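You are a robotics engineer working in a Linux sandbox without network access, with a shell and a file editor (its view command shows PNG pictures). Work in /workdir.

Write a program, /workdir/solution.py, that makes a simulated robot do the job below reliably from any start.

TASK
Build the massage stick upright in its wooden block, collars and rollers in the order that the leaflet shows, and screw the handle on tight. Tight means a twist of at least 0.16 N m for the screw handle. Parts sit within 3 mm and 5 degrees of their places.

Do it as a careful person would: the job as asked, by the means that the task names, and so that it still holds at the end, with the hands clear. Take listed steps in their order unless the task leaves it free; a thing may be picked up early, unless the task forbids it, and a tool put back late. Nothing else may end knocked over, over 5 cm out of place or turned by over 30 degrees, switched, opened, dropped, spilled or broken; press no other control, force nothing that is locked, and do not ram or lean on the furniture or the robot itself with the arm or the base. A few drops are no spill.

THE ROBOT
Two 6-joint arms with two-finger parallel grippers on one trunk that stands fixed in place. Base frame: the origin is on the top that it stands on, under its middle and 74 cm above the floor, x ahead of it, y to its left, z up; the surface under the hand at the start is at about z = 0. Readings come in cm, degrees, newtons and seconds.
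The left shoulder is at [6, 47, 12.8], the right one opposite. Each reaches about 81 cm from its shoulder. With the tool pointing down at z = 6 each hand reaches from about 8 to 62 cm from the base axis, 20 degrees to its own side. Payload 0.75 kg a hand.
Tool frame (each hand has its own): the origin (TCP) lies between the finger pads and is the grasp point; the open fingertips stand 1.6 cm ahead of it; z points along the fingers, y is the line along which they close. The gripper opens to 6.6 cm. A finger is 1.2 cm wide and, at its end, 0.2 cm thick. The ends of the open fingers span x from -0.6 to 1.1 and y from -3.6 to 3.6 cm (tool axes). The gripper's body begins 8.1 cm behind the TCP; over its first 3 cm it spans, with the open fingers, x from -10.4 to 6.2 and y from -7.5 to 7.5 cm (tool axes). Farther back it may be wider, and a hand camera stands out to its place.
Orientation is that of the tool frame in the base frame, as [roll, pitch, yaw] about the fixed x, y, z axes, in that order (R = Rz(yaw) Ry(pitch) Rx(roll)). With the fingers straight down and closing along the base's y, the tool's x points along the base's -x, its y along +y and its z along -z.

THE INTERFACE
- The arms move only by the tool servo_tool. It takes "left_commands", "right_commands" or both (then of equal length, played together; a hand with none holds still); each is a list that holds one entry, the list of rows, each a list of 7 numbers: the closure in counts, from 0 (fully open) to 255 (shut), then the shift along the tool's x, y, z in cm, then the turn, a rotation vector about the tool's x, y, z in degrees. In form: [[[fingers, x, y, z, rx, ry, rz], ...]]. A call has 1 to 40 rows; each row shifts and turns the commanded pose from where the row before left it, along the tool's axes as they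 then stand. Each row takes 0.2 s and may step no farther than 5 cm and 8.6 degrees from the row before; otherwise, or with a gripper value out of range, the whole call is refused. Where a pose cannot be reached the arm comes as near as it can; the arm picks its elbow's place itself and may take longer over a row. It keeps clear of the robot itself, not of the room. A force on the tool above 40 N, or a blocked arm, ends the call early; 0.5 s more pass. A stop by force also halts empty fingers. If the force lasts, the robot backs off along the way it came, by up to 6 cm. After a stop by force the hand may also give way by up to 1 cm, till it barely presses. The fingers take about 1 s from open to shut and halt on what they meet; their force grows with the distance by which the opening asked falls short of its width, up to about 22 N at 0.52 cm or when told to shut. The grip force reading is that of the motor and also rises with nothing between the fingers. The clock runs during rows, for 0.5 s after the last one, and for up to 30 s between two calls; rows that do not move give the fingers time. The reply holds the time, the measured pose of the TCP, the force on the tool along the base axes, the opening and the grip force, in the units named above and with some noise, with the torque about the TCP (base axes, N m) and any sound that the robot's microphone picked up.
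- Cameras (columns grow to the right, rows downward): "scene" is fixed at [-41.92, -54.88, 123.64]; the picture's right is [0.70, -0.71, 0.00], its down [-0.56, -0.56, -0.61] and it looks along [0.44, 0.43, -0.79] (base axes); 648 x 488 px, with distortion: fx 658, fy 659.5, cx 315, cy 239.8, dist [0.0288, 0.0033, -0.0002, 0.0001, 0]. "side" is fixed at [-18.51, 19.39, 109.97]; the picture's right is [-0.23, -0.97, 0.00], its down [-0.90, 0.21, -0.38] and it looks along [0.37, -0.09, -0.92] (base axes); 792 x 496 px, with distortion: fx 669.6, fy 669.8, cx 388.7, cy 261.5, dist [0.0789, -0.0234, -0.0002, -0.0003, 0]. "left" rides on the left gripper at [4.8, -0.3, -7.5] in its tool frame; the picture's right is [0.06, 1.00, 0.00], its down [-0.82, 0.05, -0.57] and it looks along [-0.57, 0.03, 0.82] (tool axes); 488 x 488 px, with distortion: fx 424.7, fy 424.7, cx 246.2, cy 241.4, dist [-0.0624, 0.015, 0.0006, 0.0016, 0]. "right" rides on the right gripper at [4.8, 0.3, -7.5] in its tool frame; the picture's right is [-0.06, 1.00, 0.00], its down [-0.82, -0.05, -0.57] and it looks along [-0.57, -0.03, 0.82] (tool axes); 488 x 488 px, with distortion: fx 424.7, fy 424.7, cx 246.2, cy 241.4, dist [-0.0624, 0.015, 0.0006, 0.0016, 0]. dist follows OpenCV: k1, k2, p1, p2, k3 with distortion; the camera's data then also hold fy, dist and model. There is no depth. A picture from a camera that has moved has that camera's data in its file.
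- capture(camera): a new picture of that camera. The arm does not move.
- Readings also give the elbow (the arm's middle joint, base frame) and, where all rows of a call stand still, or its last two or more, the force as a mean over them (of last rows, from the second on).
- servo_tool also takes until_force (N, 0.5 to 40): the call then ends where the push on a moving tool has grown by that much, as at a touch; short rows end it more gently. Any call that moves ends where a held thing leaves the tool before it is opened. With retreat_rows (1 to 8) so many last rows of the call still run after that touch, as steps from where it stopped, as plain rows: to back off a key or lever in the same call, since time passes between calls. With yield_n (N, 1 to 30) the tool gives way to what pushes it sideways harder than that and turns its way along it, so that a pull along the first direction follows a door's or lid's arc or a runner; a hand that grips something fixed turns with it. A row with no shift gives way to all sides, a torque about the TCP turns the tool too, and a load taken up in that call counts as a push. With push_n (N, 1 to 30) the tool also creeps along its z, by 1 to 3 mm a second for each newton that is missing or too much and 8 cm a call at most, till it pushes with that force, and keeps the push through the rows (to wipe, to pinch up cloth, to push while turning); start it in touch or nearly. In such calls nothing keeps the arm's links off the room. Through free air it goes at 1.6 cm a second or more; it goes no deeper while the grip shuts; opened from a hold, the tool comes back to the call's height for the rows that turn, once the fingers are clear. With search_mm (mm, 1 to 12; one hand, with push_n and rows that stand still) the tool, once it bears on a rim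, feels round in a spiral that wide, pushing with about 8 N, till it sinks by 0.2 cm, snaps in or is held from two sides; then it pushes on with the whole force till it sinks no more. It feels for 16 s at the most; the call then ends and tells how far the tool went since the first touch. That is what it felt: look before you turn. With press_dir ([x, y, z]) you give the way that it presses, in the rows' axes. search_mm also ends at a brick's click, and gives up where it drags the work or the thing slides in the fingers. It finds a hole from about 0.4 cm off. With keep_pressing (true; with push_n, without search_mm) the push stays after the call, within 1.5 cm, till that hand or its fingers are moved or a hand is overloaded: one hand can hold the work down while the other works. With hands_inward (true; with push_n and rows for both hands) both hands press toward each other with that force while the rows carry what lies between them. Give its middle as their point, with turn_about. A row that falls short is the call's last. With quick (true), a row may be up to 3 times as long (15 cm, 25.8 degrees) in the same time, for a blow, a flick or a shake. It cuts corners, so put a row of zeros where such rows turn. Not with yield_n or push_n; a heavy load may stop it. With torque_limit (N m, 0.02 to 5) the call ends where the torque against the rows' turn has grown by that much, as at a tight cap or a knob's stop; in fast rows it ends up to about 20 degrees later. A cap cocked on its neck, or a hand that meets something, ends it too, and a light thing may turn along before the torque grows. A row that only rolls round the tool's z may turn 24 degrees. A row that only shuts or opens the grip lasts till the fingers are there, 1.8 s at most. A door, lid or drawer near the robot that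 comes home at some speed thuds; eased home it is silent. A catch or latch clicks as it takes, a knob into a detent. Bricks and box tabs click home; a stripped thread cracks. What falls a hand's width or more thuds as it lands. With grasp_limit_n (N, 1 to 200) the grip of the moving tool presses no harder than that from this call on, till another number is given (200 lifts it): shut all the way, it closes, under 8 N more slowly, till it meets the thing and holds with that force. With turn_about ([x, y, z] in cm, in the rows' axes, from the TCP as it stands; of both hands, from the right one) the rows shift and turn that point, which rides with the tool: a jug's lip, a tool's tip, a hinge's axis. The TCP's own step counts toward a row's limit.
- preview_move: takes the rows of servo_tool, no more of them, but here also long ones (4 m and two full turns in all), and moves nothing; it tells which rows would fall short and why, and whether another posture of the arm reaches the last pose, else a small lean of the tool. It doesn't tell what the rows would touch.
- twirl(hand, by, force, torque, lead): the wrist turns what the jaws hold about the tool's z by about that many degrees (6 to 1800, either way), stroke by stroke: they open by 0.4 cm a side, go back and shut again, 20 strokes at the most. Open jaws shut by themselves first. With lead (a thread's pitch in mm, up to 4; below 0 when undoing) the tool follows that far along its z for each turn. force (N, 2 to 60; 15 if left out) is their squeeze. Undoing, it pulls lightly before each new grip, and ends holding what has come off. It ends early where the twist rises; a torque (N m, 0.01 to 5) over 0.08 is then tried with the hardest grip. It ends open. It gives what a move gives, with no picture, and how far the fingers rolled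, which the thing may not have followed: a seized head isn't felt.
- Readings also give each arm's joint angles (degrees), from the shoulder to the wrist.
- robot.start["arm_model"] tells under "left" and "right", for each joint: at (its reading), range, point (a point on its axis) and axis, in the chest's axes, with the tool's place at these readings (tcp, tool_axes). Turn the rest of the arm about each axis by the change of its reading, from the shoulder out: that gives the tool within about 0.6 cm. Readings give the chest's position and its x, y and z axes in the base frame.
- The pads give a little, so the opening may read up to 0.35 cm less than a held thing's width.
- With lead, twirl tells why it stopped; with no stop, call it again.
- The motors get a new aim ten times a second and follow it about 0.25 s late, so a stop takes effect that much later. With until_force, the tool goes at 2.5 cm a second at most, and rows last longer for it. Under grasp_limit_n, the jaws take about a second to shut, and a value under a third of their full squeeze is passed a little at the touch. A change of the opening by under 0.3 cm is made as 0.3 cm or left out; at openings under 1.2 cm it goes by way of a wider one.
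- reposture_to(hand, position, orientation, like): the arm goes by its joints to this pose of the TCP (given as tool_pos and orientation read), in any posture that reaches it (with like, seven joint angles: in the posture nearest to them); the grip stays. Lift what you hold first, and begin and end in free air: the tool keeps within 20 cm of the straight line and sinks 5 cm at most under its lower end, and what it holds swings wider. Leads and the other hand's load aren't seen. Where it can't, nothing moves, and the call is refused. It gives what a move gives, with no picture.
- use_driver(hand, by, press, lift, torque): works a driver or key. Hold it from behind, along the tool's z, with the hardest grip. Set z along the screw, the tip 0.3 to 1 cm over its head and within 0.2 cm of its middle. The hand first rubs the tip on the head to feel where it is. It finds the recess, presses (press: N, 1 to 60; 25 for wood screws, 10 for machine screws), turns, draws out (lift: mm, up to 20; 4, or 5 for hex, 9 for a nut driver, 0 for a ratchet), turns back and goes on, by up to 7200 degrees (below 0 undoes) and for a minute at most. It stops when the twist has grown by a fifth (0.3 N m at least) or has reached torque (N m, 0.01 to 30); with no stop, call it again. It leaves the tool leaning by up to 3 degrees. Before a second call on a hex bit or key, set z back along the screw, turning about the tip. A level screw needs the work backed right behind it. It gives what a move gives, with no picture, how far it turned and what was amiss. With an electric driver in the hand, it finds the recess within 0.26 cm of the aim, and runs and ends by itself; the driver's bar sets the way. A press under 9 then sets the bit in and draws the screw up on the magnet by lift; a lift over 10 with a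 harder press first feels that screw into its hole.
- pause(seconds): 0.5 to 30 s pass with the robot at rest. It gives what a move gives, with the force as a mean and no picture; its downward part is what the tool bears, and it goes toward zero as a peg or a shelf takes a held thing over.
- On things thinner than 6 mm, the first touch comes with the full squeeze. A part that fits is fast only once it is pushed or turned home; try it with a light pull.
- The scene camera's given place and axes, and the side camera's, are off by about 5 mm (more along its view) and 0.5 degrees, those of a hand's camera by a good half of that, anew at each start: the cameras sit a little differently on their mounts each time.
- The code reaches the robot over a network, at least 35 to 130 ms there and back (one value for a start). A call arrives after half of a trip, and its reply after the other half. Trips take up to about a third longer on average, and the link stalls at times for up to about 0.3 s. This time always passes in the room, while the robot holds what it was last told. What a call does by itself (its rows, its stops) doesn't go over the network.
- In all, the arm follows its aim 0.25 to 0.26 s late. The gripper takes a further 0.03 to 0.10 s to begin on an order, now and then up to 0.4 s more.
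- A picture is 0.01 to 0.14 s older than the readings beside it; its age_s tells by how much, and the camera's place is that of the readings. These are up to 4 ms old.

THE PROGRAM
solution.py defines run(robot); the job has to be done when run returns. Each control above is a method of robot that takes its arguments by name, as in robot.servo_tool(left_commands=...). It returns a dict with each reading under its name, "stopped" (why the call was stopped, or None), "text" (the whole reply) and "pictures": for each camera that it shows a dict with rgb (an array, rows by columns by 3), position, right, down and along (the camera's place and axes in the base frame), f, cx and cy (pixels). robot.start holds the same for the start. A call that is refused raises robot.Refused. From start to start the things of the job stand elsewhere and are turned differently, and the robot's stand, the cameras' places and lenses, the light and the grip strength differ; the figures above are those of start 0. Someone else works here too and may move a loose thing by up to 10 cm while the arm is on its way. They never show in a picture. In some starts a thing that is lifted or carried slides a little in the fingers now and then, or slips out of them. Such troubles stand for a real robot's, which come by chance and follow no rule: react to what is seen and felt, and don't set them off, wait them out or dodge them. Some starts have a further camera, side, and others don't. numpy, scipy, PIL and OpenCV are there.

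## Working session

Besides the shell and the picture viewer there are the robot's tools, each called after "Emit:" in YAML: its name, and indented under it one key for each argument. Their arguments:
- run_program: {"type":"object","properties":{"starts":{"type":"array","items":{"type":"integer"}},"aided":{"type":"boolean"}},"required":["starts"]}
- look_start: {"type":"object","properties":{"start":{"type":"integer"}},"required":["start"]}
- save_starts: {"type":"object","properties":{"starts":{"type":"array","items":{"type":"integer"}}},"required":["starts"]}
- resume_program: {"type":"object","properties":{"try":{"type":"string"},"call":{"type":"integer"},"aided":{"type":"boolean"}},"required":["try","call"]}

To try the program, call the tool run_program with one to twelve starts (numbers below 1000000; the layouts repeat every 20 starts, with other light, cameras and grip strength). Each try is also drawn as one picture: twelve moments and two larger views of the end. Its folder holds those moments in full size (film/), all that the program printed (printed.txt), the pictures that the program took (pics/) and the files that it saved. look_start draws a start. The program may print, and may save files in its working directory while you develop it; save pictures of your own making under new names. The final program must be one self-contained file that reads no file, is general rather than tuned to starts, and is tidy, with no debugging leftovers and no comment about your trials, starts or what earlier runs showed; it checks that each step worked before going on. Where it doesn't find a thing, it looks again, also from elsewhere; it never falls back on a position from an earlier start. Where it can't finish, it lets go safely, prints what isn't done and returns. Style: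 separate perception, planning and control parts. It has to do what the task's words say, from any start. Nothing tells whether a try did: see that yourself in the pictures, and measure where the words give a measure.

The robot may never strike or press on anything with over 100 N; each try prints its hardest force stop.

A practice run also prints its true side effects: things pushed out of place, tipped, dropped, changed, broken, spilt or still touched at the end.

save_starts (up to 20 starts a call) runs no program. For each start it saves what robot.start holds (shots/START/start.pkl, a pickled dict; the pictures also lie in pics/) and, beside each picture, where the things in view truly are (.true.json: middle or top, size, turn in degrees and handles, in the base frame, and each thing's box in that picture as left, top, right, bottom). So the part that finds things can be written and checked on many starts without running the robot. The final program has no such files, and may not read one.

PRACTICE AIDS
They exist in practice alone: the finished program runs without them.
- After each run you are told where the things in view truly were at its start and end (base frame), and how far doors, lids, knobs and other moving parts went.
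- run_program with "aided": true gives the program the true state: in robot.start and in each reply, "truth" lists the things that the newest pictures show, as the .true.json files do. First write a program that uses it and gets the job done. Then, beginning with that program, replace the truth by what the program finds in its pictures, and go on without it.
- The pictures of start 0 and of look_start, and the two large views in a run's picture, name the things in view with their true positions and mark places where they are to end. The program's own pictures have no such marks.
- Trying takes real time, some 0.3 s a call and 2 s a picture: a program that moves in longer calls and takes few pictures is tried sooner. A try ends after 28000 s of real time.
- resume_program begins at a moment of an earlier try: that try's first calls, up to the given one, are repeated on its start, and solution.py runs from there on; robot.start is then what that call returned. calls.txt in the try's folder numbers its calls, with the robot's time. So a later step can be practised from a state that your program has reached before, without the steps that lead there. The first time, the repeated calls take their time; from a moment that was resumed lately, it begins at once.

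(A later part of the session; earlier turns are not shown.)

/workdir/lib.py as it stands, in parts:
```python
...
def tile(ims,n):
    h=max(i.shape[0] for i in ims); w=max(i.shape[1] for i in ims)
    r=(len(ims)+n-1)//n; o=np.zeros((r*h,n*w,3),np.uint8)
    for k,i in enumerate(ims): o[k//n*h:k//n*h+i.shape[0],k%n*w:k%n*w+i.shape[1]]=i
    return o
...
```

Emit:
run_program:
  starts: [56,58,59,60,61,62]
  aided: false

```text
start 56: the program ran to its end; ended at 988 s after 645 calls; force stops 0; side effects: none; picture: runs/026_start56/film.png
truly, at the start (base frame, cm): end collar middle [30.4, -3.7, 0.5], turned 39.0 degrees; knobbly roller middle [18.1, 22.1, 1.2], turned 100.0 degrees; smooth roller middle [20.6, -32.5, 1.2], turned -42.0 degrees; ribbed roller middle [18.4, 44.1, 1.2], turned -131.0 degrees; ribbed roller middle [0.9, 16.9, 1.2], turned -43.0 degrees; smooth roller middle [5.5, 28.5, 1.2], turned 35.0 degrees; knobbly roller middle [6.5, -18.6, 1.2], turned -131.0 degrees; end collar middle [21.7, 33.7, 0.5], turned -49.0 degrees; screw handle middle [25.9, 6.3, 1.7], turned 49.0 degrees; leaflet middle [43.2, 34.4, 13.3], turned -89.0 degrees; handled rod middle [13.5, 10.0, 14.6], turned -90.0 degrees; wooden block middle [13.5, 10.0, 2.3], turned -90.0 degrees
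truly, at the end (base frame, cm): end collar middle [13.5, 10.0, 26.1], turned 73.0 degrees; knobbly roller middle [13.5, 10.0, 12.4], turned 137.0 degrees; smooth roller middle [13.5, 10.0, 22.0], turned -169.0 degrees; ribbed roller middle [13.6, 10.0, 19.6], turned -160.0 degrees; ribbed roller middle [13.5, 10.0, 17.2], turned -96.0 degrees; smooth roller middle [13.5, 10.0, 14.8], turned 103.0 degrees; knobbly roller middle [13.5, 10.0, 24.4], turned 70.0 degrees; end collar middle [13.5, 10.1, 10.7], turned -175.0 degrees; screw handle middle [13.5, 10.0, 31.5], turned 136.0 degrees; leaflet middle [43.2, 34.4, 13.3], turned -89.0 degrees; handled rod middle [13.5, 10.0, 14.6], turned -101.0 degrees; wooden block middle [13.5, 10.0, 2.3], turned -90.0 degrees
Built: collar, knobbly, smooth, ribbed, ribbed, smooth, knobbly, collar, handle. The handle is tight, at 0.29 N m.

start 58: the program ran to its end; ended at 1031 s after 739 calls; force stops 0; side effects: none; picture: runs/026_start58/film.png
truly, at the start (base frame, cm): end collar middle [26.8, -28.1, 0.5], turned 44.0 degrees; knobbly roller middle [16.3, 26.6, 1.2], turned 176.0 degrees; smooth roller middle [24.1, -10.4, 1.2], turned -169.0 degrees; ribbed roller middle [4.5, 26.4, 1.2], turned -151.0 degrees; ribbed roller middle [11.8, -18.1, 1.2], turned 18.0 degrees; smooth roller middle [23.5, -2.3, 1.2], turned -95.0 degrees; knobbly roller middle [13.9, -2.9, 1.2], turned 22.0 degrees; end collar middle [0.2, 34.6, 0.5], turned 5.0 degrees; screw handle middle [33.6, -19.2, 1.7], turned -176.0 degrees; leaflet middle [37.5, 32.7, 13.3], turned -85.0 degrees
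truly, at the end (base frame, cm): end collar middle [13.3, 9.9, 10.7], turned -84.0 degrees; knobbly roller middle [13.3, 9.9, 24.4], turned 154.0 degrees; smooth roller middle [13.3, 10.0, 14.8], turned 149.0 degrees; ribbed roller middle [13.3, 10.0, 17.2], turned -110.0 degrees; ribbed roller middle [13.3, 10.0, 19.6], turned -158.0 degrees; smooth roller middle [13.3, 10.0, 22.0], turned -136.0 degrees; knobbly roller middle [13.3, 9.9, 12.4], turned -88.0 degrees; end collar middle [13.3, 9.9, 26.1], turned 110.0 degrees; screw handle middle [13.3, 10.0, 31.5], turned -81.0 degrees; leaflet middle [37.5, 32.7, 13.3], turned -85.0 degrees; handled rod middle [13.3, 10.0, 14.6], turned -124.0 degrees; wooden block middle [13.4, 10.0, 2.3], turned -90.0 degrees
Built: collar, knobbly, smooth, ribbed, ribbed, smooth, knobbly, collar, handle. The handle is tight, at 0.41 N m.

start 59: the program ran to its end; ended at 996 s after 661 calls; force stops 0; side effects: none; picture: runs/026_start59/film.png
truly, at the start (base frame, cm): end collar middle [20.3, -28.3, 0.5], turned 47.0 degrees; knobbly roller middle [20.2, 32.8, 1.2], turned -126.0 degrees; smooth roller middle [18.1, -20.3, 1.2], turned 55.0 degrees; ribbed roller middle [9.4, 30.6, 1.2], turned -90.0 degrees; ribbed roller middle [19.8, -11.7, 1.2], turned 96.0 degrees; smooth roller middle [3.3, 20.9, 1.2], turned 123.0 degrees; knobbly roller middle [2.8, -22.2, 1.2], turned 124.0 degrees; end collar middle [-3.2, 35.8, 0.5], turned 37.0 degrees; screw handle middle [15.9, -3.9, 1.7], turned -25.0 degrees; leaflet middle [47.5, 30.8, 13.3], turned -78.0 degrees
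truly, at the end (base frame, cm): end collar middle [13.6, 10.1, 26.1], turned -138.0 degrees; knobbly roller middle [13.5, 10.0, 12.4], turned 103.0 degrees; smooth roller middle [13.5, 10.1, 14.8], turned -38.0 degrees; ribbed roller middle [13.6, 10.0, 17.2], turned 115.0 degrees; ribbed roller middle [13.6, 10.1, 19.6], turned 62.0 degrees; smooth roller middle [13.6, 10.1, 22.0], turned 40.0 degrees; knobbly roller middle [13.6, 10.1, 24.4], turned -81.0 degrees; end collar middle [13.6, 10.0, 10.7], turned -48.0 degrees; screw handle middle [13.6, 10.0, 31.5], turned -68.0 degrees; leaflet middle [47.5, 30.8, 13.3], turned -78.0 degrees; handled rod middle [13.6, 10.1, 14.6], turned -106.0 degrees; wooden block middle [13.5, 10.0, 2.3], turned -90.0 degrees
Built: collar, knobbly, smooth, ribbed, ribbed, smooth, knobbly, collar, handle. The handle is tight, at 0.32 N m.

start 60: the program ran to its end; ended at 959 s after 656 calls; force stops 0; side effects: none; picture: runs/026_start60/film.png
truly, at the start (base frame, cm): end collar middle [38.4, -13.8, 0.5], turned 105.0 degrees; knobbly roller middle [15.4, 31.5, 1.2], turned 176.0 degrees; smooth roller middle [28.8, -5.5, 1.2], turned 106.0 degrees; ribbed roller middle [0.8, 28.0, 1.2], turned 111.0 degrees; ribbed roller middle [17.0, -14.5, 1.2], turned 128.0 degrees; smooth roller middle [24.4, 5.5, 1.2], turned 12.0 degrees; knobbly roller middle [12.1, -24.2, 1.2], turned 117.0 degrees; end collar middle [-4.4, 20.4, 0.5], turned -7.0 degrees; screw handle middle [13.9, -35.9, 1.7], turned 169.0 degrees; leaflet middle [45.6, 22.0, 13.3], turned -98.0 degrees
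truly, at the end (base frame, cm): end collar middle [13.7, 5.1, 10.7], turned 25.0 degrees; knobbly roller middle [13.6, 5.1, 24.4], turned -112.0 degrees; smooth roller middle [13.6, 5.1, 14.8], turned 136.0 degrees; ribbed roller middle [13.6, 5.1, 19.6], turned -120.0 degrees; ribbed roller middle [13.7, 5.0, 17.2], turned -85.0 degrees; smooth roller middle [13.6, 5.1, 22.0], turned -5.0 degrees; knobbly roller middle [13.6, 5.1, 12.4], turned -121.0 degrees; end collar middle [13.6, 5.1, 26.1], turned -104.0 degrees; screw handle middle [13.6, 5.1, 31.5], turned -57.0 degrees; leaflet middle [45.6, 22.0, 13.3], turned -98.0 degrees; handled rod middle [13.6, 5.1, 14.6], turned -116.0 degrees
Built: collar, knobbly, smooth, ribbed, ribbed, smooth, knobbly, collar, handle. The handle is tight, at 0.21 N m.

start 61: the program ran to its end; ended at 877 s after 611 calls; force stops 0; side effects: none; picture: runs/026_start61/film.png
truly, at the start (base frame, cm): end collar middle [3.9, 13.0, 0.5], turned -55.0 degrees; knobbly roller middle [-2.9, 28.9, 1.2], turned 17.0 degrees; smooth roller middle [25.1, -7.8, 1.2], turned -16.0 degrees; ribbed roller middle [12.8, 18.1, 1.2], turned -96.0 degrees; ribbed roller middle [27.6, 8.7, 1.2], turned 119.0 degrees; smooth roller middle [7.3, 28.6, 1.2], turned 178.0 degrees; knobbly roller middle [2.3, -31.0, 1.2], turned 158.0 degrees; end collar middle [19.5, 28.2, 0.5], turned -143.0 degrees; screw handle middle [17.4, -12.7, 1.7], turned -130.0 degrees; leaflet middle [44.6, 32.4, 13.3], turned -82.0 degrees; handled rod middle [13.5, 5.0, 14.6], turned -90.0 degrees; wooden block middle [13.5, 5.0, 2.3], turned -90.0 degrees
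truly, at the end (base frame, cm): end collar middle [13.4, 5.0, 26.1], turned -81.0 degrees; knobbly roller middle [13.4, 5.0, 12.4], turned -75.0 degrees; smooth roller middle [13.5, 5.0, 22.0], turned -118.0 degrees; ribbed roller middle [13.4, 5.0, 19.6], turned -98.0 degrees; ribbed roller middle [13.4, 5.0, 17.2], turned 107.0 degrees; smooth roller middle [13.4, 5.0, 14.8], turned 87.0 degrees; knobbly roller middle [13.4, 5.0, 24.4], turned -22.0 degrees; end collar middle [13.4, 4.9, 10.7], turned 73.0 degrees; screw handle middle [13.4, 5.0, 31.5], turned -61.0 degrees; leaflet middle [44.6, 32.4, 13.3], turned -82.0 degrees; handled rod middle [13.4, 5.0, 14.6], turned -100.0 degrees
Built: collar, knobbly, smooth, ribbed, ribbed, smooth, knobbly, collar, handle. The handle is tight, at 0.27 N m.

start 62: the program ran to its end; ended at 973 s after 625 calls; force stops 0; side effects: none; picture: runs/026_start62/film.png
truly, at the start (base frame, cm): end collar middle [29.8, -3.9, 0.5], turned -162.0 degrees; knobbly roller middle [-1.9, 31.0, 1.2], turned 47.0 degrees; smooth roller middle [12.5, -35.8, 1.2], turned -161.0 degrees; ribbed roller middle [12.0, 19.0, 1.2], turned 145.0 degrees; ribbed roller middle [24.9, -19.8, 1.2], turned -69.0 degrees; smooth roller middle [22.9, 22.1, 1.2], turned 166.0 degrees; knobbly roller middle [0.4, -21.2, 1.2], turned 110.0 degrees; end collar middle [23.4, 15.3, 0.5], turned 61.0 degrees; screw handle middle [14.1, -21.9, 1.7], turned 133.0 degrees; leaflet middle [42.6, 24.7, 13.3], turned -77.0 degrees
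truly, at the end (base frame, cm): end collar middle [13.4, 5.0, 10.7], turned 150.0 degrees; knobbly roller middle [13.5, 4.9, 24.4], turned 140.0 degrees; smooth roller middle [13.5, 4.9, 22.0], turned 62.0 degrees; ribbed roller middle [13.5, 5.0, 17.2], turned 141.0 degrees; ribbed roller middle [13.5, 5.0, 19.6], turned 141.0 degrees; smooth roller middle [13.5, 5.0, 14.8], turned 105.0 degrees; knobbly roller middle [13.5, 5.0, 12.4], turned -19.0 degrees; end collar middle [13.5, 4.9, 26.1], turned 40.0 degrees; screw handle middle [13.5, 5.0, 31.5], turned -59.0 degrees; leaflet middle [42.6, 24.7, 13.3], turned -77.0 degrees; handled rod middle [13.5, 5.0, 14.6], turned -106.0 degrees
Built: collar, knobbly, smooth, ribbed, ribbed, smooth, knobbly, collar, handle. The handle is tight, at 0.29 N m.
```

View /workdir/runs/026_start56/film.png

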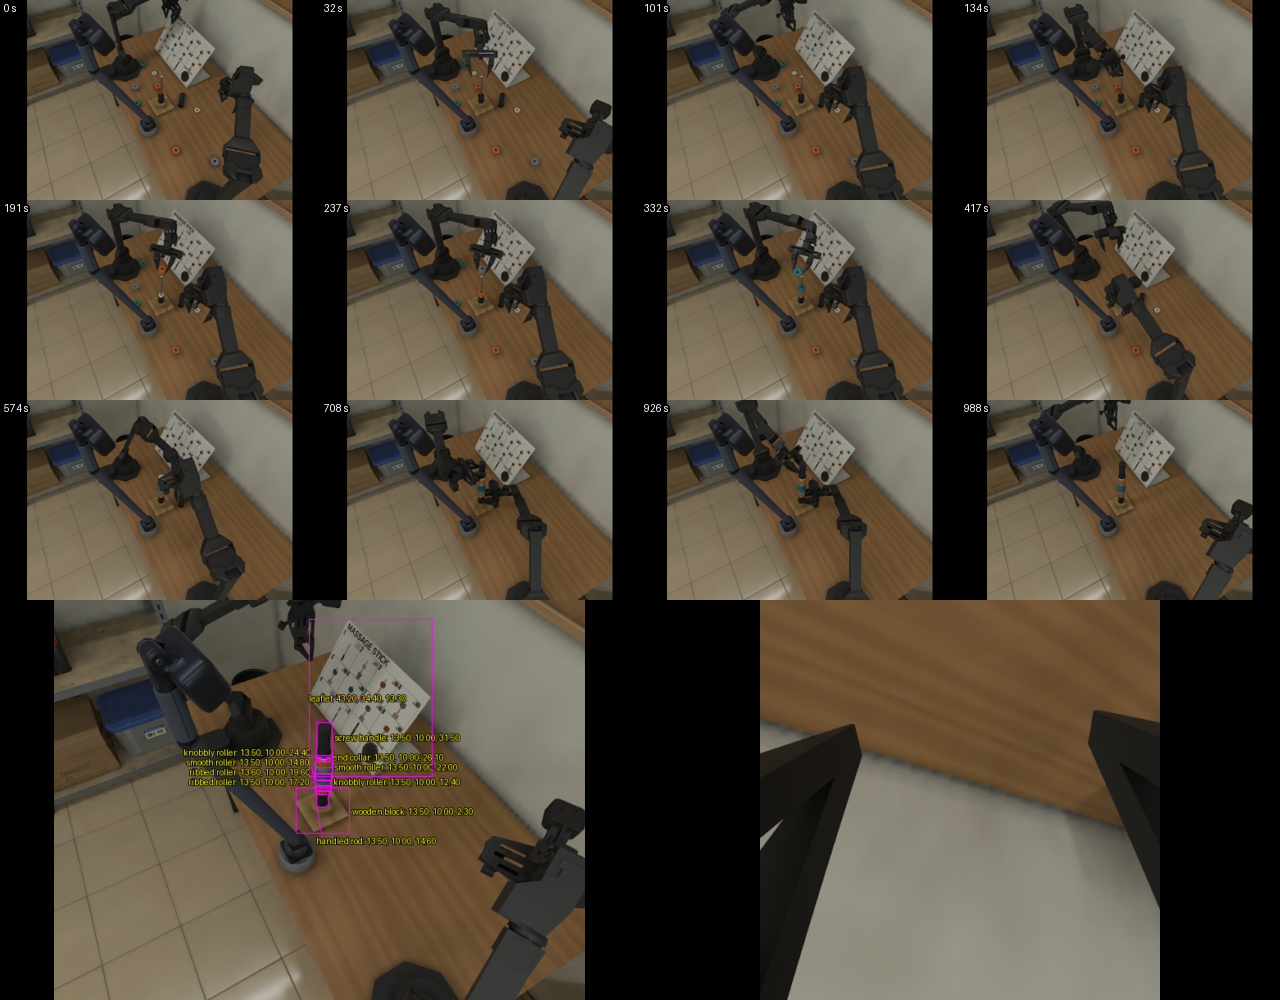

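View /workdir/runs/026_start60/film.png

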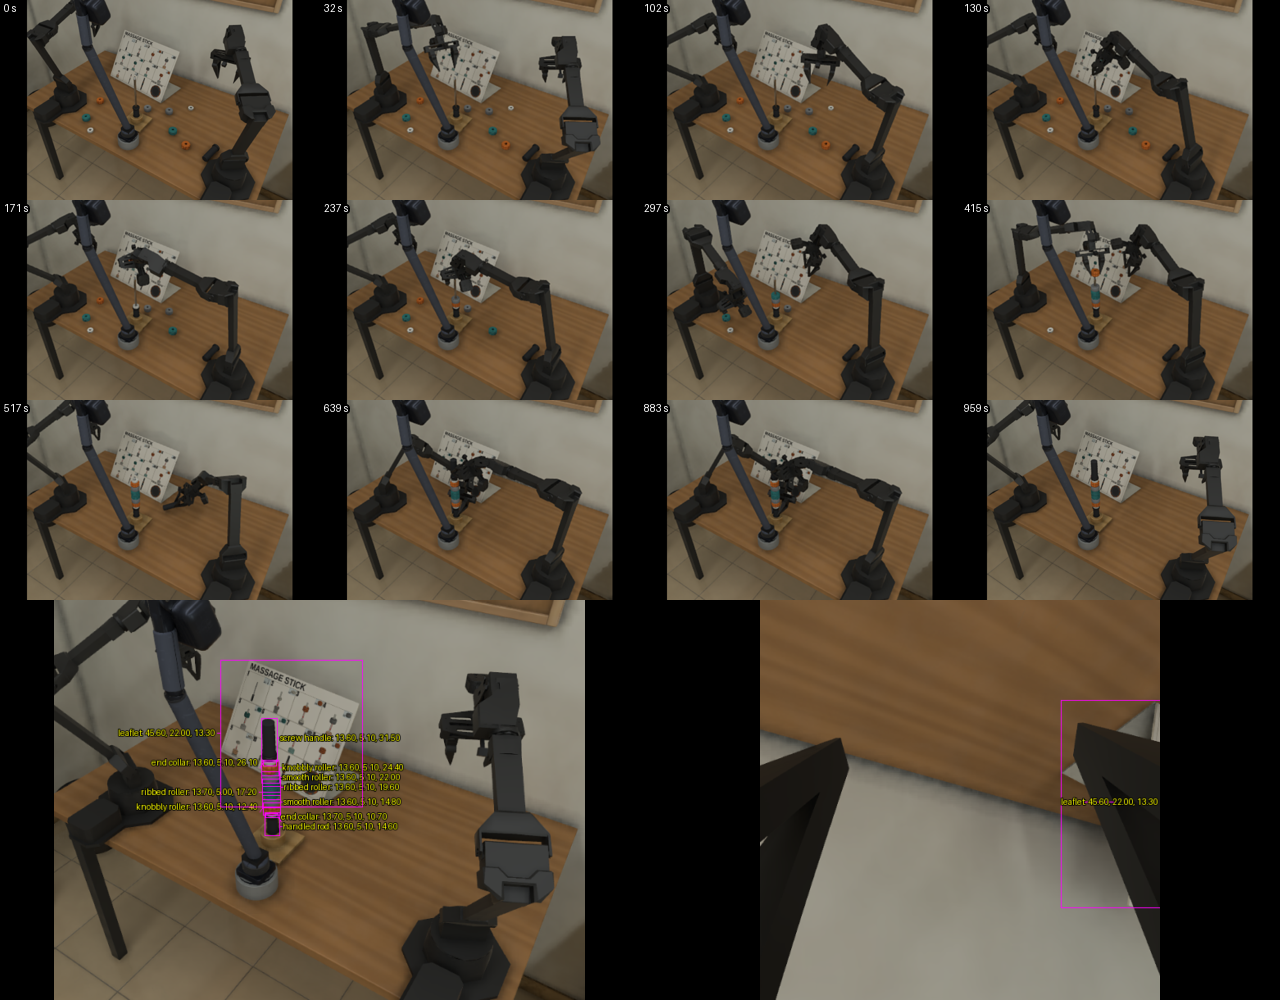

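```bash
cd /workdir && ls runs/026_start56 runs/026_start56/film && head -5 runs/026_start56/calls.txt && tail -5 runs/026_start56/calls.txt; for s in 50 51 52 53 54 55; do grep -E "GAP|TURNED" runs/025_start$s/log.txt | cut -c1-220; done
```

```text
runs/026_start56:
calls.txt
film
film.png
pics
printed.txt
solution.py

runs/026_start56/film:
00_0s.png
01_32s.png
02_101s.png
03_134s.png
04_191s.png
05_237s.png
06_332s.png
07_417s.png
08_574s.png
09_708s.png
10_926s.png
11_988s.png
1 0.1 s capture
2 0.2 s capture
3 1.6 s servo_tool
4 2.8 s servo_tool
5 4.8 s servo_tool
641 974.9 s servo_tool
642 978.0 s servo_tool
643 978.1 s capture
644 984.5 s servo_tool
645 988.3 s servo_tool
[403]    GAP 0.90 [13.41 -0.07 27.48] [([13.6, 0.0, 32.2], -121.0, 0)]
[724] TURNED 2312.86 True
[730] GAP 0.25 [([14.2, 0.5, 31.5], -167.0, 0)] [([14.2, 0.5, 14.6], -136.0, 0)]
[378]    GAP 0.88 [13.56  9.8  27.44] [([13.4, 10.0, 32.2], -52.0, 0)]
[656] TURNED 2167.78 True
[662] GAP 0.15 [([13.4, 10.0, 31.5], -66.0, 0)] [([13.4, 10.0, 14.6], -104.0, 0)]
[391]    GAP 0.78 [13.54  0.08 27.31] [([13.4, -0.2, 32.2], -47.0, 0)]
[582] TURNED 2178.37 True
[588] GAP 0.15 [([13.5, 0.0, 31.5], -50.0, 0)] [([13.5, 0.0, 14.6], -93.0, 0)]
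[384]    GAP 0.88 [13.92 10.1  27.51] [([13.4, 10.1, 32.2], 79.0, 0)]
[548] TURNED 2185.34 True
[554] GAP 0.18 [([13.6, 9.9, 31.5], 65.0, 0)] [([13.6, 9.9, 14.6], -104.0, 0)]
[367]    GAP 0.83 [13.16  0.02 27.26] [([13.5, -0.2, 32.2], -28.0, 0)]
[555] TURNED 2176.21 True
[561] GAP 0.23 [([13.4, 0.1, 31.5], -46.0, 0)] [([13.4, 0.1, 14.6], -108.0, 0)]
[421]    GAP 0.88 [13.46  0.21 27.81] [([13.3, 0.2, 32.2], -43.0, 1)]
[604] TURNED 2162.28 True
[610] GAP 0.10 [([13.5, 0.1, 31.5], -66.0, 0)] [([13.5, 0.1, 14.6], -113.0, 0)]
```

Emit:
run_program:
  starts: [63,64,65,66,67,68]
  aided: false

```text
start 63: the program ran to its end; ended at 1090 s after 710 calls; force stops 0; side effects: none; picture: runs/027_start63/film.png
truly, at the start (base frame, cm): end collar middle [34.3, -25.6, 0.5], turned -76.0 degrees; knobbly roller middle [27.2, 9.1, 1.2], turned -162.0 degrees; smooth roller middle [11.5, -12.4, 1.2], turned 176.0 degrees; ribbed roller middle [10.3, 32.7, 1.2], turned 167.0 degrees; ribbed roller middle [18.9, 12.5, 1.2], turned -125.0 degrees; smooth roller middle [1.7, 10.1, 1.2], turned -14.0 degrees; knobbly roller middle [9.4, -24.5, 1.2], turned -16.0 degrees; end collar middle [27.4, 32.5, 0.5], turned -109.0 degrees; screw handle middle [21.6, -9.5, 1.7], turned -151.0 degrees; leaflet middle [46.3, 14.1, 13.3], turned -101.0 degrees
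truly, at the end (base frame, cm): end collar middle [13.5, 0.1, 26.1], turned -177.0 degrees; knobbly roller middle [13.5, 0.1, 12.4], turned 113.0 degrees; smooth roller middle [13.5, 0.1, 22.0], turned 163.0 degrees; ribbed roller middle [13.5, 0.1, 19.6], turned 13.0 degrees; ribbed roller middle [13.5, 0.1, 17.2], turned -124.0 degrees; smooth roller middle [13.5, 0.1, 14.8], turned -3.0 degrees; knobbly roller middle [13.5, 0.1, 24.4], turned 45.0 degrees; end collar middle [13.4, 0.1, 10.7], turned 91.0 degrees; screw handle middle [13.5, 0.1, 31.5], turned -57.0 degrees; leaflet middle [46.3, 14.1, 13.3], turned -101.0 degrees
Built: collar, knobbly, smooth, ribbed, ribbed, smooth, knobbly, collar, handle. The handle is tight, at 0.26 N m.

start 64: the program ran to its end; ended at 983 s after 691 calls; force stops 0; side effects: none; picture: runs/027_start64/film.png
truly, at the start (base frame, cm): end collar middle [17.7, -22.5, 0.5], turned 114.0 degrees; knobbly roller middle [24.5, 19.6, 1.2], turned 59.0 degrees; smooth roller middle [14.8, -1.2, 1.2], turned -149.0 degrees; ribbed roller middle [21.4, 41.9, 1.2], turned -26.0 degrees; ribbed roller middle [22.0, -9.7, 1.2], turned -53.0 degrees; smooth roller middle [13.0, 29.2, 1.2], turned 69.0 degrees; knobbly roller middle [5.1, -30.9, 1.2], turned 129.0 degrees; end collar middle [5.6, 22.9, 0.5], turned -118.0 degrees; screw handle middle [8.3, -21.0, 1.7], turned -161.0 degrees; leaflet middle [43.2, 31.5, 13.3], turned -99.0 degrees
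truly, at the end (base frame, cm): end collar middle [13.5, 10.0, 10.7], turned -27.0 degrees; knobbly roller middle [13.5, 10.0, 12.4], turned 36.0 degrees; smooth roller middle [13.5, 10.0, 22.0], turned 179.0 degrees; ribbed roller middle [13.5, 10.0, 17.2], turned 170.0 degrees; ribbed roller middle [13.4, 10.0, 19.6], turned -24.0 degrees; smooth roller middle [13.5, 10.0, 14.8], turned -25.0 degrees; knobbly roller middle [13.4, 10.0, 24.4], turned -108.0 degrees; end collar middle [13.4, 10.0, 26.1], turned 68.0 degrees; screw handle middle [13.4, 10.0, 31.5], turned -66.0 degrees; leaflet middle [43.2, 31.5, 13.3], turned -99.0 degrees; handled rod middle [13.4, 10.0, 14.6], turned -105.0 degrees; wooden block middle [13.5, 10.0, 2.3], turned -90.0 degrees
Built: collar, knobbly, smooth, ribbed, ribbed, smooth, knobbly, collar, handle. The handle is tight, at 0.29 N m.

start 65: the program ran to its end; ended at 554 s after 402 calls; force stops 0; side effects: none; picture: runs/027_start65/film.png
truly, at the start (base frame, cm): end collar middle [20.2, -13.0, 0.5], turned -9.0 degrees; knobbly roller middle [22.7, 21.2, 1.2], turned -91.0 degrees; smooth roller middle [9.9, -12.3, 1.2], turned 179.0 degrees; ribbed roller middle [1.0, 24.2, 1.2], turned -125.0 degrees; ribbed roller middle [18.1, -1.8, 1.2], turned 77.0 degrees; smooth roller middle [26.1, 8.0, 1.2], turned -19.0 degrees; knobbly roller middle [10.3, -25.9, 1.2], turned 109.0 degrees; end collar middle [23.7, 39.9, 0.5], turned -117.0 degrees; screw handle middle [11.2, -33.3, 1.7], turned 2.0 degrees; leaflet middle [46.7, 25.0, 13.3], turned -97.0 degrees
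truly, at the end (base frame, cm): end collar middle [13.5, 10.0, 26.1], turned -105.0 degrees; knobbly roller middle [13.5, 10.0, 12.4], turned -95.0 degrees; smooth roller middle [13.5, 10.0, 22.0], turned 62.0 degrees; ribbed roller middle [13.5, 10.0, 17.2], turned 75.0 degrees; ribbed roller middle [13.5, 10.0, 19.6], turned 48.0 degrees; smooth roller middle [13.5, 10.0, 14.8], turned -59.0 degrees; knobbly roller middle [13.5, 10.0, 24.4], turned -51.0 degrees; end collar middle [13.5, 10.0, 10.7], turned 125.0 degrees; screw handle middle [9.3, -35.1, 1.6], turned -100.0 degrees; leaflet middle [46.7, 25.0, 13.3], turned -97.0 degrees; handled rod middle [13.5, 10.0, 14.6], turned -90.0 degrees; wooden block middle [13.5, 10.0, 2.3], turned -90.0 degrees
Not done: there is no free way for the arm. On the rod: collar, knobbly, smooth, ribbed, ribbed, smooth, knobbly, collar. The handle is not tight.

start 66: the program ran to its end; ended at 4733 s after 2707 calls; force stops 0; side effects: none; picture: runs/027_start66/film.png
truly, at the start (base frame, cm): end collar middle [9.3, -15.8, 0.5], turned 76.0 degrees; knobbly roller middle [19.3, 32.3, 1.2], turned -70.0 degrees; smooth roller middle [17.7, -3.4, 1.2], turned -2.0 degrees; ribbed roller middle [12.7, 31.1, 1.2], turned -175.0 degrees; ribbed roller middle [22.7, -31.8, 1.2], turned -177.0 degrees; smooth roller middle [-0.9, 31.4, 1.2], turned -53.0 degrees; knobbly roller middle [9.5, -25.3, 1.2], turned 11.0 degrees; end collar middle [1.2, 8.6, 0.5], turned -157.0 degrees; screw handle middle [10.9, -9.7, 1.7], turned -2.0 degrees; leaflet middle [38.8, 27.8, 13.3], turned -95.0 degrees
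truly, at the end (base frame, cm): end collar middle [9.3, -15.8, 0.5], turned 76.0 degrees; knobbly roller middle [13.5, 10.0, 11.4], turned -135.0 degrees; smooth roller middle [13.5, 10.0, 16.2], turned 64.0 degrees; ribbed roller middle [13.5, 10.0, 18.6], turned 104.0 degrees; ribbed roller middle [13.5, 10.0, 21.0], turned 60.0 degrees; smooth roller middle [13.5, 10.0, 13.8], turned 64.0 degrees; knobbly roller middle [9.5, -25.3, 1.2], turned 11.0 degrees; end collar middle [8.2, 24.0, 0.5], turned -30.0 degrees; screw handle middle [10.9, -9.7, 1.7], turned -2.0 degrees; leaflet middle [38.8, 27.8, 13.3], turned -95.0 degrees
Not done: there is no free way for the arm. On the rod: collar, knobbly, smooth, ribbed, ribbed. The handle is not tight.

start 67: the program ran to its end; ended at 958 s after 674 calls; force stops 0; side effects: none; picture: runs/027_start67/film.png
truly, at the start (base frame, cm): end collar middle [4.7, -12.0, 0.5], turned -49.0 degrees; knobbly roller middle [31.9, 11.0, 1.2], turned 78.0 degrees; smooth roller middle [3.6, -32.7, 1.2], turned -112.0 degrees; ribbed roller middle [2.7, 29.2, 1.2], turned 91.0 degrees; ribbed roller middle [13.6, -17.7, 1.2], turned -32.0 degrees; smooth roller middle [-5.0, 25.6, 1.2], turned -31.0 degrees; knobbly roller middle [27.2, -22.1, 1.2], turned -138.0 degrees; end collar middle [3.2, 23.3, 0.5], turned 94.0 degrees; screw handle middle [28.8, -1.1, 1.7], turned -76.0 degrees; leaflet middle [40.5, 40.2, 13.3], turned -85.0 degrees
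truly, at the end (base frame, cm): end collar middle [13.6, 10.0, 26.1], turned -169.0 degrees; knobbly roller middle [13.6, 10.0, 12.4], turned -27.0 degrees; smooth roller middle [13.6, 9.9, 22.0], turned 1.0 degrees; ribbed roller middle [13.6, 9.9, 17.2], turned -24.0 degrees; ribbed roller middle [13.6, 9.9, 19.6], turned 114.0 degrees; smooth roller middle [13.5, 10.0, 14.8], turned -142.0 degrees; knobbly roller middle [13.6, 10.0, 24.4], turned 80.0 degrees; end collar middle [13.5, 9.9, 10.7], turned 167.0 degrees; screw handle middle [13.5, 10.0, 31.5], turned -87.0 degrees; leaflet middle [40.5, 40.2, 13.3], turned -85.0 degrees; handled rod middle [13.5, 10.0, 14.6], turned -125.0 degrees
Built: collar, knobbly, smooth, ribbed, ribbed, smooth, knobbly, collar, handle. The handle is tight, at 0.41 N m.

start 68: the program ran to its end; ended at 1001 s after 687 calls; force stops 0; side effects: none; picture: runs/027_start68/film.png
truly, at the start (base frame, cm): end collar middle [11.7, 27.7, 0.5], turned -97.0 degrees; knobbly roller middle [-3.2, 8.7, 1.2], turned -164.0 degrees; smooth roller middle [25.5, 9.5, 1.2], turned -145.0 degrees; ribbed roller middle [-3.4, 17.1, 1.2], turned 148.0 degrees; ribbed roller middle [19.3, -2.0, 1.2], turned 81.0 degrees; smooth roller middle [5.4, 21.0, 1.2], turned -60.0 degrees; knobbly roller middle [5.6, -16.3, 1.2], turned -134.0 degrees; end collar middle [15.8, 33.2, 0.5], turned 62.0 degrees; screw handle middle [14.7, -17.1, 1.7], turned 129.0 degrees; handled rod middle [13.5, 10.0, 14.6], turned -90.0 degrees; leaflet middle [37.8, 41.1, 13.3], turned -86.0 degrees; wooden block middle [13.5, 10.0, 2.3], turned -90.0 degrees
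truly, at the end (base frame, cm): end collar middle [13.7, 10.0, 10.7], turned 161.0 degrees; knobbly roller middle [13.7, 10.0, 12.4], turned 169.0 degrees; smooth roller middle [13.6, 10.0, 14.8], turned -119.0 degrees; ribbed roller middle [13.7, 10.0, 17.2], turned 63.0 degrees; ribbed roller middle [13.7, 10.0, 19.6], turned 4.0 degrees; smooth roller middle [13.7, 10.0, 22.0], turned -110.0 degrees; knobbly roller middle [13.7, 10.0, 24.4], turned -89.0 degrees; end collar middle [13.7, 10.0, 26.1], turned -96.0 degrees; screw handle middle [13.7, 10.0, 31.5], turned -84.0 degrees; leaflet middle [37.8, 41.1, 13.3], turned -86.0 degrees; handled rod middle [13.7, 10.0, 14.6], turned -126.0 degrees; wooden block middle [13.6, 10.0, 2.3], turned -90.0 degrees
Built: collar, knobbly, smooth, ribbed, ribbed, smooth, knobbly, collar, handle. The handle is tight, at 0.22 N m.
```

View /workdir/runs/027_start65/film.png

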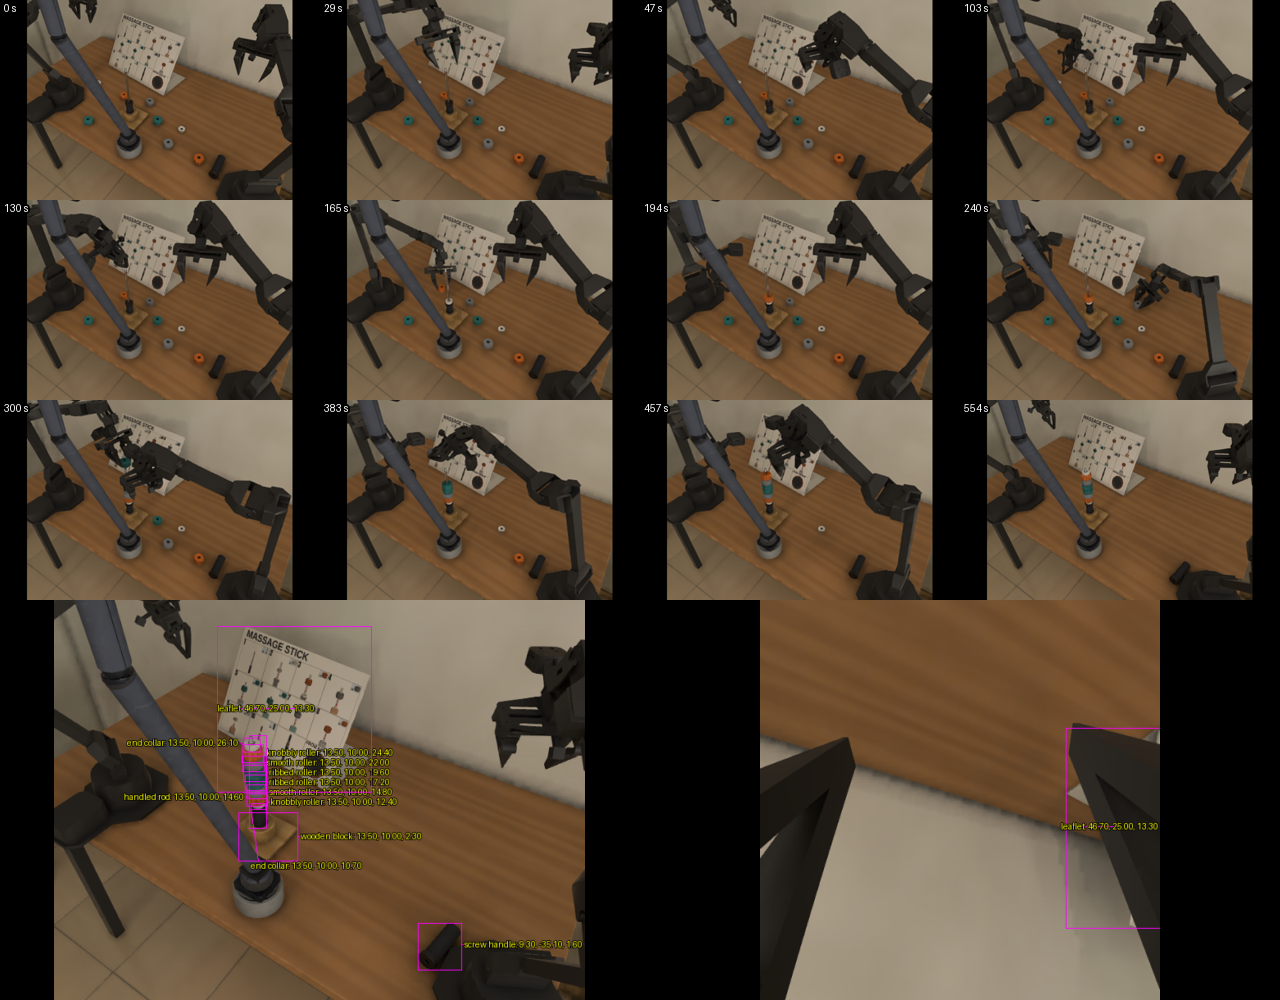

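View /workdir/runs/027_start66/film.png

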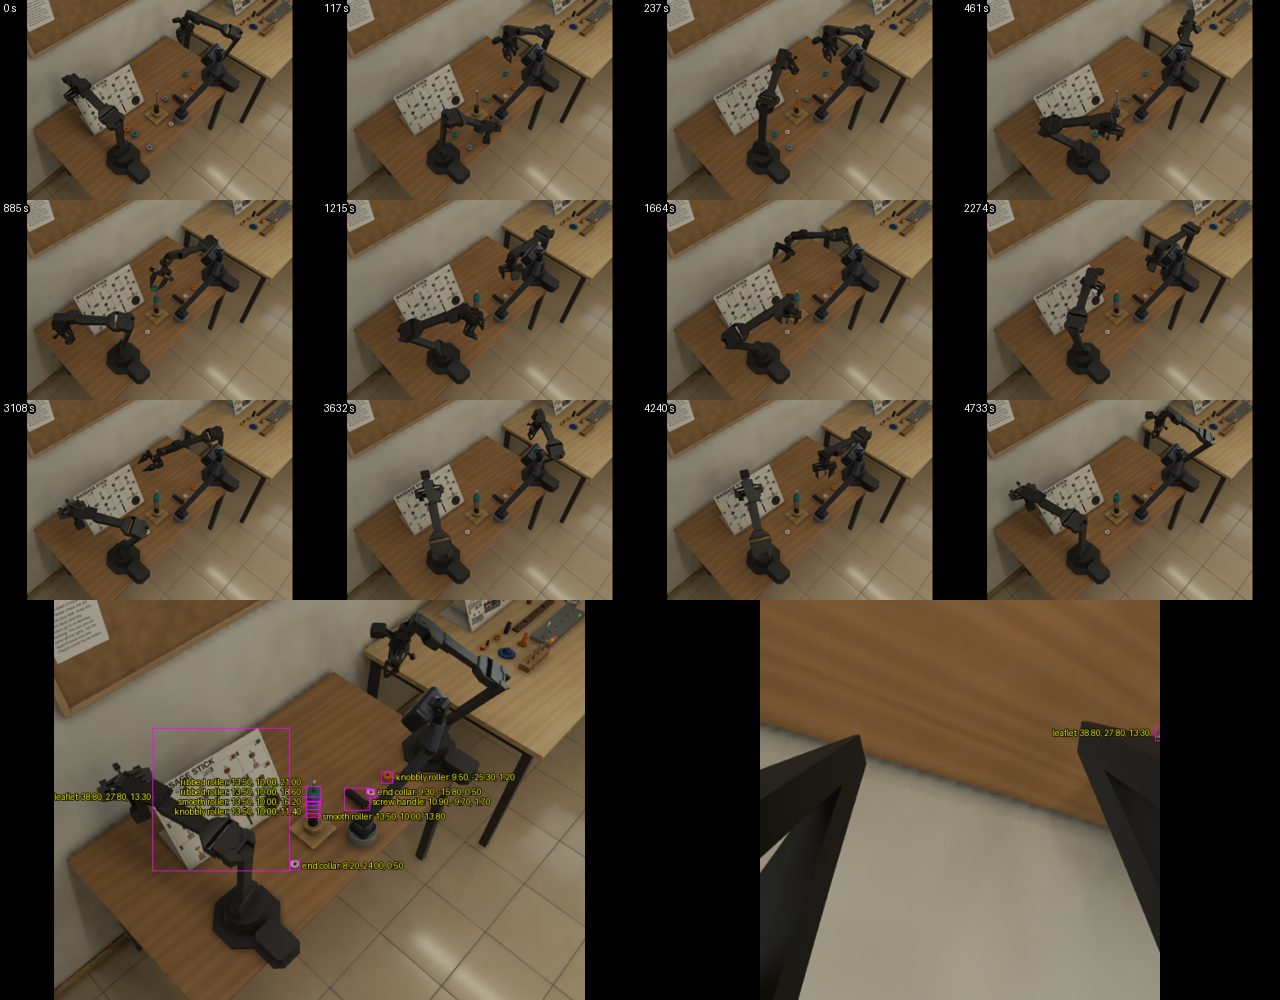

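```bash
cd /workdir && ls runs/027_start65/pics | wc -l && ls runs/027_start66/pics | wc -l; ls runs/027_start65/pics | tail -30; tail -70 runs/027_start65/calls.txt | tr '\n' ';'; echo; head -200 runs/027_start66/calls.txt | tr '\n' ';'; cat sv.py
```

```text
168
2498
329_right.json
329_right.png
332_right.json
332_right.png
334_right.json
334_right.png
342_right.json
342_right.png
346_right.json
346_right.png
350_right.json
350_right.png
372_right.json
372_right.png
376_right.json
376_right.png
379_right.json
379_right.png
388_right.json
388_right.png
390_right.json
390_right.png
396_right.json
396_right.png
407_right.json
407_right.png
416_right.json
416_right.png
418_right.json
418_right.png
333 451.7 s servo_tool;334 456.8 s servo_tool;335 456.8 s capture;336 457.7 s preview_move;337 460.9 s servo_tool;338 461.7 s servo_tool;339 461.7 s capture;340 463.3 s servo_tool;341 464.1 s servo_tool;342 464.1 s capture;343 465.5 s servo_tool;344 466.6 s servo_tool;345 467.8 s servo_tool;346 468.9 s servo_tool;347 470.1 s servo_tool;348 470.8 s servo_tool;349 472.4 s servo_tool;350 473.7 s servo_tool;351 473.8 s capture;352 480.2 s servo_tool;353 480.2 s capture;354 481.8 s servo_tool;355 482.7 s servo_tool;356 483.6 s servo_tool;357 484.6 s servo_tool;358 484.6 s capture;359 485.7 s servo_tool;360 486.5 s servo_tool;361 487.4 s servo_tool;362 488.4 s servo_tool;363 489.3 s servo_tool;364 490.3 s servo_tool;365 491.2 s servo_tool;366 492.9 s servo_tool;367 494.3 s servo_tool;368 497.2 s servo_tool;369 497.2 s capture;370 497.8 s preview_move;371 499.2 s preview_move;372 499.2 s preview_move;373 500.7 s preview_move;374 500.8 s preview_move;375 500.8 s preview_move;376 507.6 s servo_tool;377 507.6 s capture;378 509.3 s servo_tool;379 509.4 s capture;380 511.1 s servo_tool;381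 512.3 s servo_tool;382 513.4 s servo_tool;383 514.6 s servo_tool;384 515.5 s servo_tool;385 517.1 s servo_tool;386 518.5 s servo_tool;387 520.4 s servo_tool;388 520.6 s preview_move;389 525.5 s servo_tool;390 530.5 s servo_tool;391 531.3 s preview_move;392 533.4 s preview_move;393 535.4 s preview_move;394 537.5 s preview_move;395 539.5 s preview_move;396 541.6 s preview_move;397 543.8 s preview_move;398 545.7 s preview_move;399 547.9 s preview_move;400 550.0 s preview_move;401 552.0 s preview_move;402 554.0 s preview_move;
1 0.1 s capture;2 0.1 s capture;3 1.4 s servo_tool;4 2.5 s servo_tool;5 4.1 s servo_tool;6 9.9 s servo_tool;7 10.0 s capture;8 11.8 s servo_tool;9 11.9 s capture;10 13.5 s servo_tool;11 13.5 s capture;12 16.0 s servo_tool;13 16.2 s capture;14 24.8 s servo_tool;15 26.4 s servo_tool;16 26.5 s capture;17 28.7 s servo_tool;18 28.8 s capture;19 30.7 s servo_tool;20 30.8 s capture;21 33.0 s servo_tool;22 33.1 s capture;23 35.3 s servo_tool;24 35.4 s capture;25 37.9 s servo_tool;26 42.9 s servo_tool;27 42.9 s capture;28 44.7 s servo_tool;29 44.8 s capture;30 46.4 s servo_tool;31 46.5 s capture;32 48.9 s servo_tool;33 49.0 s capture;34 57.6 s servo_tool;35 59.1 s servo_tool;36 59.2 s capture;37 61.4 s servo_tool;38 61.5 s capture;39 63.5 s servo_tool;40 63.6 s capture;41 65.8 s servo_tool;42 65.8 s capture;43 68.1 s servo_tool;44 68.1 s capture;45 99.3 s servo_tool;46 99.3 s capture;47 102.3 s servo_tool;48 102.4 s capture;49 103.1 s preview_move;50 110.3 s servo_tool;51 110.4 s capture;52 112.5 s servo_tool;53 112.6 s capture;54 114.2 s servo_tool;55 115.4 s servo_tool;56 116.6 s servo_tool;57 117.7 s servo_tool;58 118.7 s servo_tool;59 120.3 s servo_tool;60 121.7 s servo_tool;61 121.7 s capture;62 126.8 s servo_tool;63 128.0 s servo_tool;64 130.0 s servo_tool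;65 133.8 s servo_tool;66 133.9 s capture;67 135.7 s servo_tool;68 135.8 s capture;69 138.1 s servo_tool;70 138.2 s capture;71 139.9 s preview_move;72 140.0 s preview_move;73 142.2 s servo_tool;74 142.3 s capture;75 144.0 s servo_tool;76 144.1 s capture;77 145.3 s servo_tool;78 146.5 s servo_tool;79 147.7 s servo_tool;80 149.0 s servo_tool;81 150.1 s servo_tool;82 150.9 s servo_tool;83 151.7 s servo_tool;84 152.5 s servo_tool;85 153.2 s servo_tool;86 154.0 s servo_tool;87 154.8 s servo_tool;88 155.6 s servo_tool;89 156.3 s servo_tool;90 157.1 s servo_tool;91 157.9 s servo_tool;92 158.7 s servo_tool;93 159.4 s servo_tool;94 160.2 s servo_tool;95 161.0 s servo_tool;96 162.6 s servo_tool;97 164.0 s servo_tool;98 164.1 s capture;99 169.0 s servo_tool;100 169.1 s capture;101 170.8 s servo_tool;102 171.8 s servo_tool;103 172.8 s servo_tool;104 173.7 s servo_tool;105 173.8 s capture;106 174.9 s servo_tool;107 175.9 s servo_tool;108 176.7 s servo_tool;109 177.6 s servo_tool;110 178.6 s servo_tool;111 179.6 s servo_tool;112 180.6 s servo_tool;113 181.6 s servo_tool;114 182.5 s servo_tool;115 183.5 s servo_tool;116 184.7 s servo_tool;117 185.6 s servo_tool;118 186.4 s servo_tool;119 188.0 s servo_tool;120 189.4 s servo_tool;121 193.2 s servo_tool;122 193.2 s capture;123 195.4 s servo_tool;124 195.5 s capture;125 198.3 s servo_tool;126 198.4 s capture;127 201.5 s servo_tool;128 201.5 s capture;129 203.9 s servo_tool;130 204.0 s capture;131 206.4 s servo_tool;132 206.5 s capture;133 209.4 s servo_tool;134 209.4 s capture;135 211.8 s servo_tool;136 211.9 s capture;137 214.9 s servo_tool;138 215.0 s capture;139 218.3 s servo_tool;140 218.4 s capture;141 223.2 s servo_tool;142 223.2 s capture;143 224.9 s servo_tool;144 224.9 s capture;145 227.4 s servo_tool;146 227.4 s capture;147 231.5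 s servo_tool;148 231.6 s capture;149 237.2 s servo_tool;150 237.3 s capture;151 239.5 s servo_tool;152 239.6 s capture;153 241.1 s servo_tool;154 241.3 s capture;155 243.6 s servo_tool;156 243.6 s capture;157 245.9 s servo_tool;158 246.0 s capture;159 249.0 s servo_tool;160 249.1 s capture;161 251.2 s servo_tool;162 251.3 s capture;163 253.2 s servo_tool;164 253.2 s capture;165 256.0 s servo_tool;166 256.0 s capture;167 261.1 s servo_tool;168 261.2 s capture;169 266.7 s servo_tool;170 266.7 s capture;171 268.4 s servo_tool;172 268.5 s capture;173 273.1 s servo_tool;174 273.1 s capture;175 277.0 s servo_tool;176 277.1 s capture;177 280.3 s servo_tool;178 280.4 s capture;179 283.7 s servo_tool;180 283.8 s capture;181 292.8 s servo_tool;182 292.8 s capture;183 295.6 s servo_tool;184 295.7 s capture;185 301.7 s servo_tool;186 301.8 s capture;187 306.4 s servo_tool;188 306.5 s capture;189 309.9 s servo_tool;190 309.9 s capture;191 317.7 s servo_tool;192 317.8 s capture;193 324.8 s servo_tool;194 324.9 s capture;195 330.3 s servo_tool;196 330.3 s capture;197 333.4 s servo_tool;198 333.5 s capture;199 336.5 s servo_tool;200 336.5 s capture;import sys,glob
from lib import *
ims=[]; d=None
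for k in sys.argv[2:]:
    if ':' in k: r,k=k.split(':'); d=(glob.glob(f'runs/{r}') or glob.glob(f'runs/{r}_*') or ['tmp/replay'])[0]
    im=cv2.imread(f'{d}/v{k}.png'); im=(255*(im/255.)**.8).astype(np.uint8); cv2.putText(im,k,(5,20),0,.7,(0,255,255),2); ims.append(im)
n=int(sys.argv[1]); o=tile(ims,n)
if n>3: o=cv2.resize(o,None,fx=3/n,fy=3/n,interpolation=cv2.INTER_AREA)
cv2.imwrite('tmp/a.png',o)
```

```bash
cd /workdir && cat lib.py | head -40; ls *.py tmp/*.py | tr '\n' ' '; cat > pv.py <<'EOF'
import sys,glob
from lib import *
d=sys.argv[2]; caps=[int(l.split()[0]) for l in open(f'runs/{d}/calls.txt') if 'capture' in l]
files=sorted(glob.glob(f'runs/{d}/pics/*.png'), key=lambda f:int(f.split('/')[-1].split('_')[0]))
files=files[len(files)-len(caps):]
a,b=int(sys.argv[3]),int(sys.argv[4]); ims=[]
for c,f in zip(caps,files):
    if a<=c<=b:
        im=cv2.imread(f); im=(255*(im/255.)**.8).astype(np.uint8); cv2.putText(im,f'{c} '+f.split('/')[-1],(5,20),0,.7,(0,255,255),2); ims.append(im)
n=int(sys.argv[1]); o=tile(ims,n)
if n>3: o=cv2.resize(o,None,fx=3/n,fy=3/n,interpolation=cv2.INTER_AREA)
cv2.imwrite(sys.argv[5] if len(sys.argv)>5 else 'tmp/a.png',o)
EOF
python3 pv.py 4 027_start66 51 126 && python3 pv.py 3 027_start65 369 380 tmp/b.png
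```

```text
import json,pickle,cv2,numpy as np
def load(s):
    st=pickle.load(open(f'shots/{s}/start.pkl','rb'))
    d={}
    for c in st['pictures']:
        for t in json.load(open(f'shots/{s}/pics/000_{c}.true.json'))['things']:
            d.setdefault((t['name'],tuple(t.get('centre',t.get('top',[])))),t)
    return st,list(d.values())
def proj(p,X):
    X=np.asarray(X,float); d=X-np.array(p['position'])
    z=d@np.array(p['along']); x=d@np.array(p['right'])/z; y=d@np.array(p['down'])/z
    k1,k2,p1,p2,k3=p.get('dist',[0]*5); r=x*x+y*y; g=1+k1*r+k2*r*r+k3*r**3
    xd=x*g+2*p1*x*y+p2*(r+2*x*x); yd=y*g+p1*(r+2*y*y)+2*p2*x*y
    return np.stack([p['f']*xd+p['cx'],p.get('fy',p['f'])*yd+p['cy']],-1)
def tile(ims,n):
    h=max(i.shape[0] for i in ims); w=max(i.shape[1] for i in ims)
    r=(len(ims)+n-1)//n; o=np.zeros((r*h,n*w,3),np.uint8)
    for k,i in enumerate(ims): o[k//n*h:k//n*h+i.shape[0],k%n*w:k%n*w+i.shape[1]]=i
    return o
def dbg(v,z=1):
    im=cv2.resize(v.rgb[:,:,::-1].copy(),None,fx=z,fy=z,interpolation=cv2.INTER_CUBIC)
    for e,m in getattr(v,'dbg',[]):
        for p in m: cv2.circle(im,tuple(np.round((p+.5)*z-.5).astype(int)),1,(0,255,0),-1)
        for p in e: cv2.circle(im,tuple(np.round((p+.5)*z-.5).astype(int)),1,(0,0,255),-1)
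    return im
base.py chk_survey.py ed.py exp.py kin.py lib.py replay.py show.py solution.py sv.py tmp/col.py tmp/e1.py tmp/e2.py tmp/e3.py tmp/e4.py tmp/e5.py tmp/e6.py tmp/e7.py tmp/exp1.py tmp/exp2.py tmp/g1.py tmp/g2.py tmp/g3.py tmp/g4.py tmp/g5.py tmp/g6.py tmp/sol_023.py tmp/t1.py tmp/t2.py tmp/t3.py tmp/t4.py tmp/t5.py tmp/t6.py tmp/t7.py tmp/t8.py tmp/t9.py tmp/u1.py tmp/u2.py tmp/u3.py tmp/u4.py tmp/unused.py tmp/w1.py tmp/w2.py tmp/w3.py tmp/w4.py tmp/w5.py tmp/w6.py tmp/w7.py tmp/w8.py tmp/x1.py tmp/x2.py tmp/x3.py tmp/y1.py tmp/y2.py tmp/z1.py tmp/z2.py tmp/z3.py zoom.py 
```

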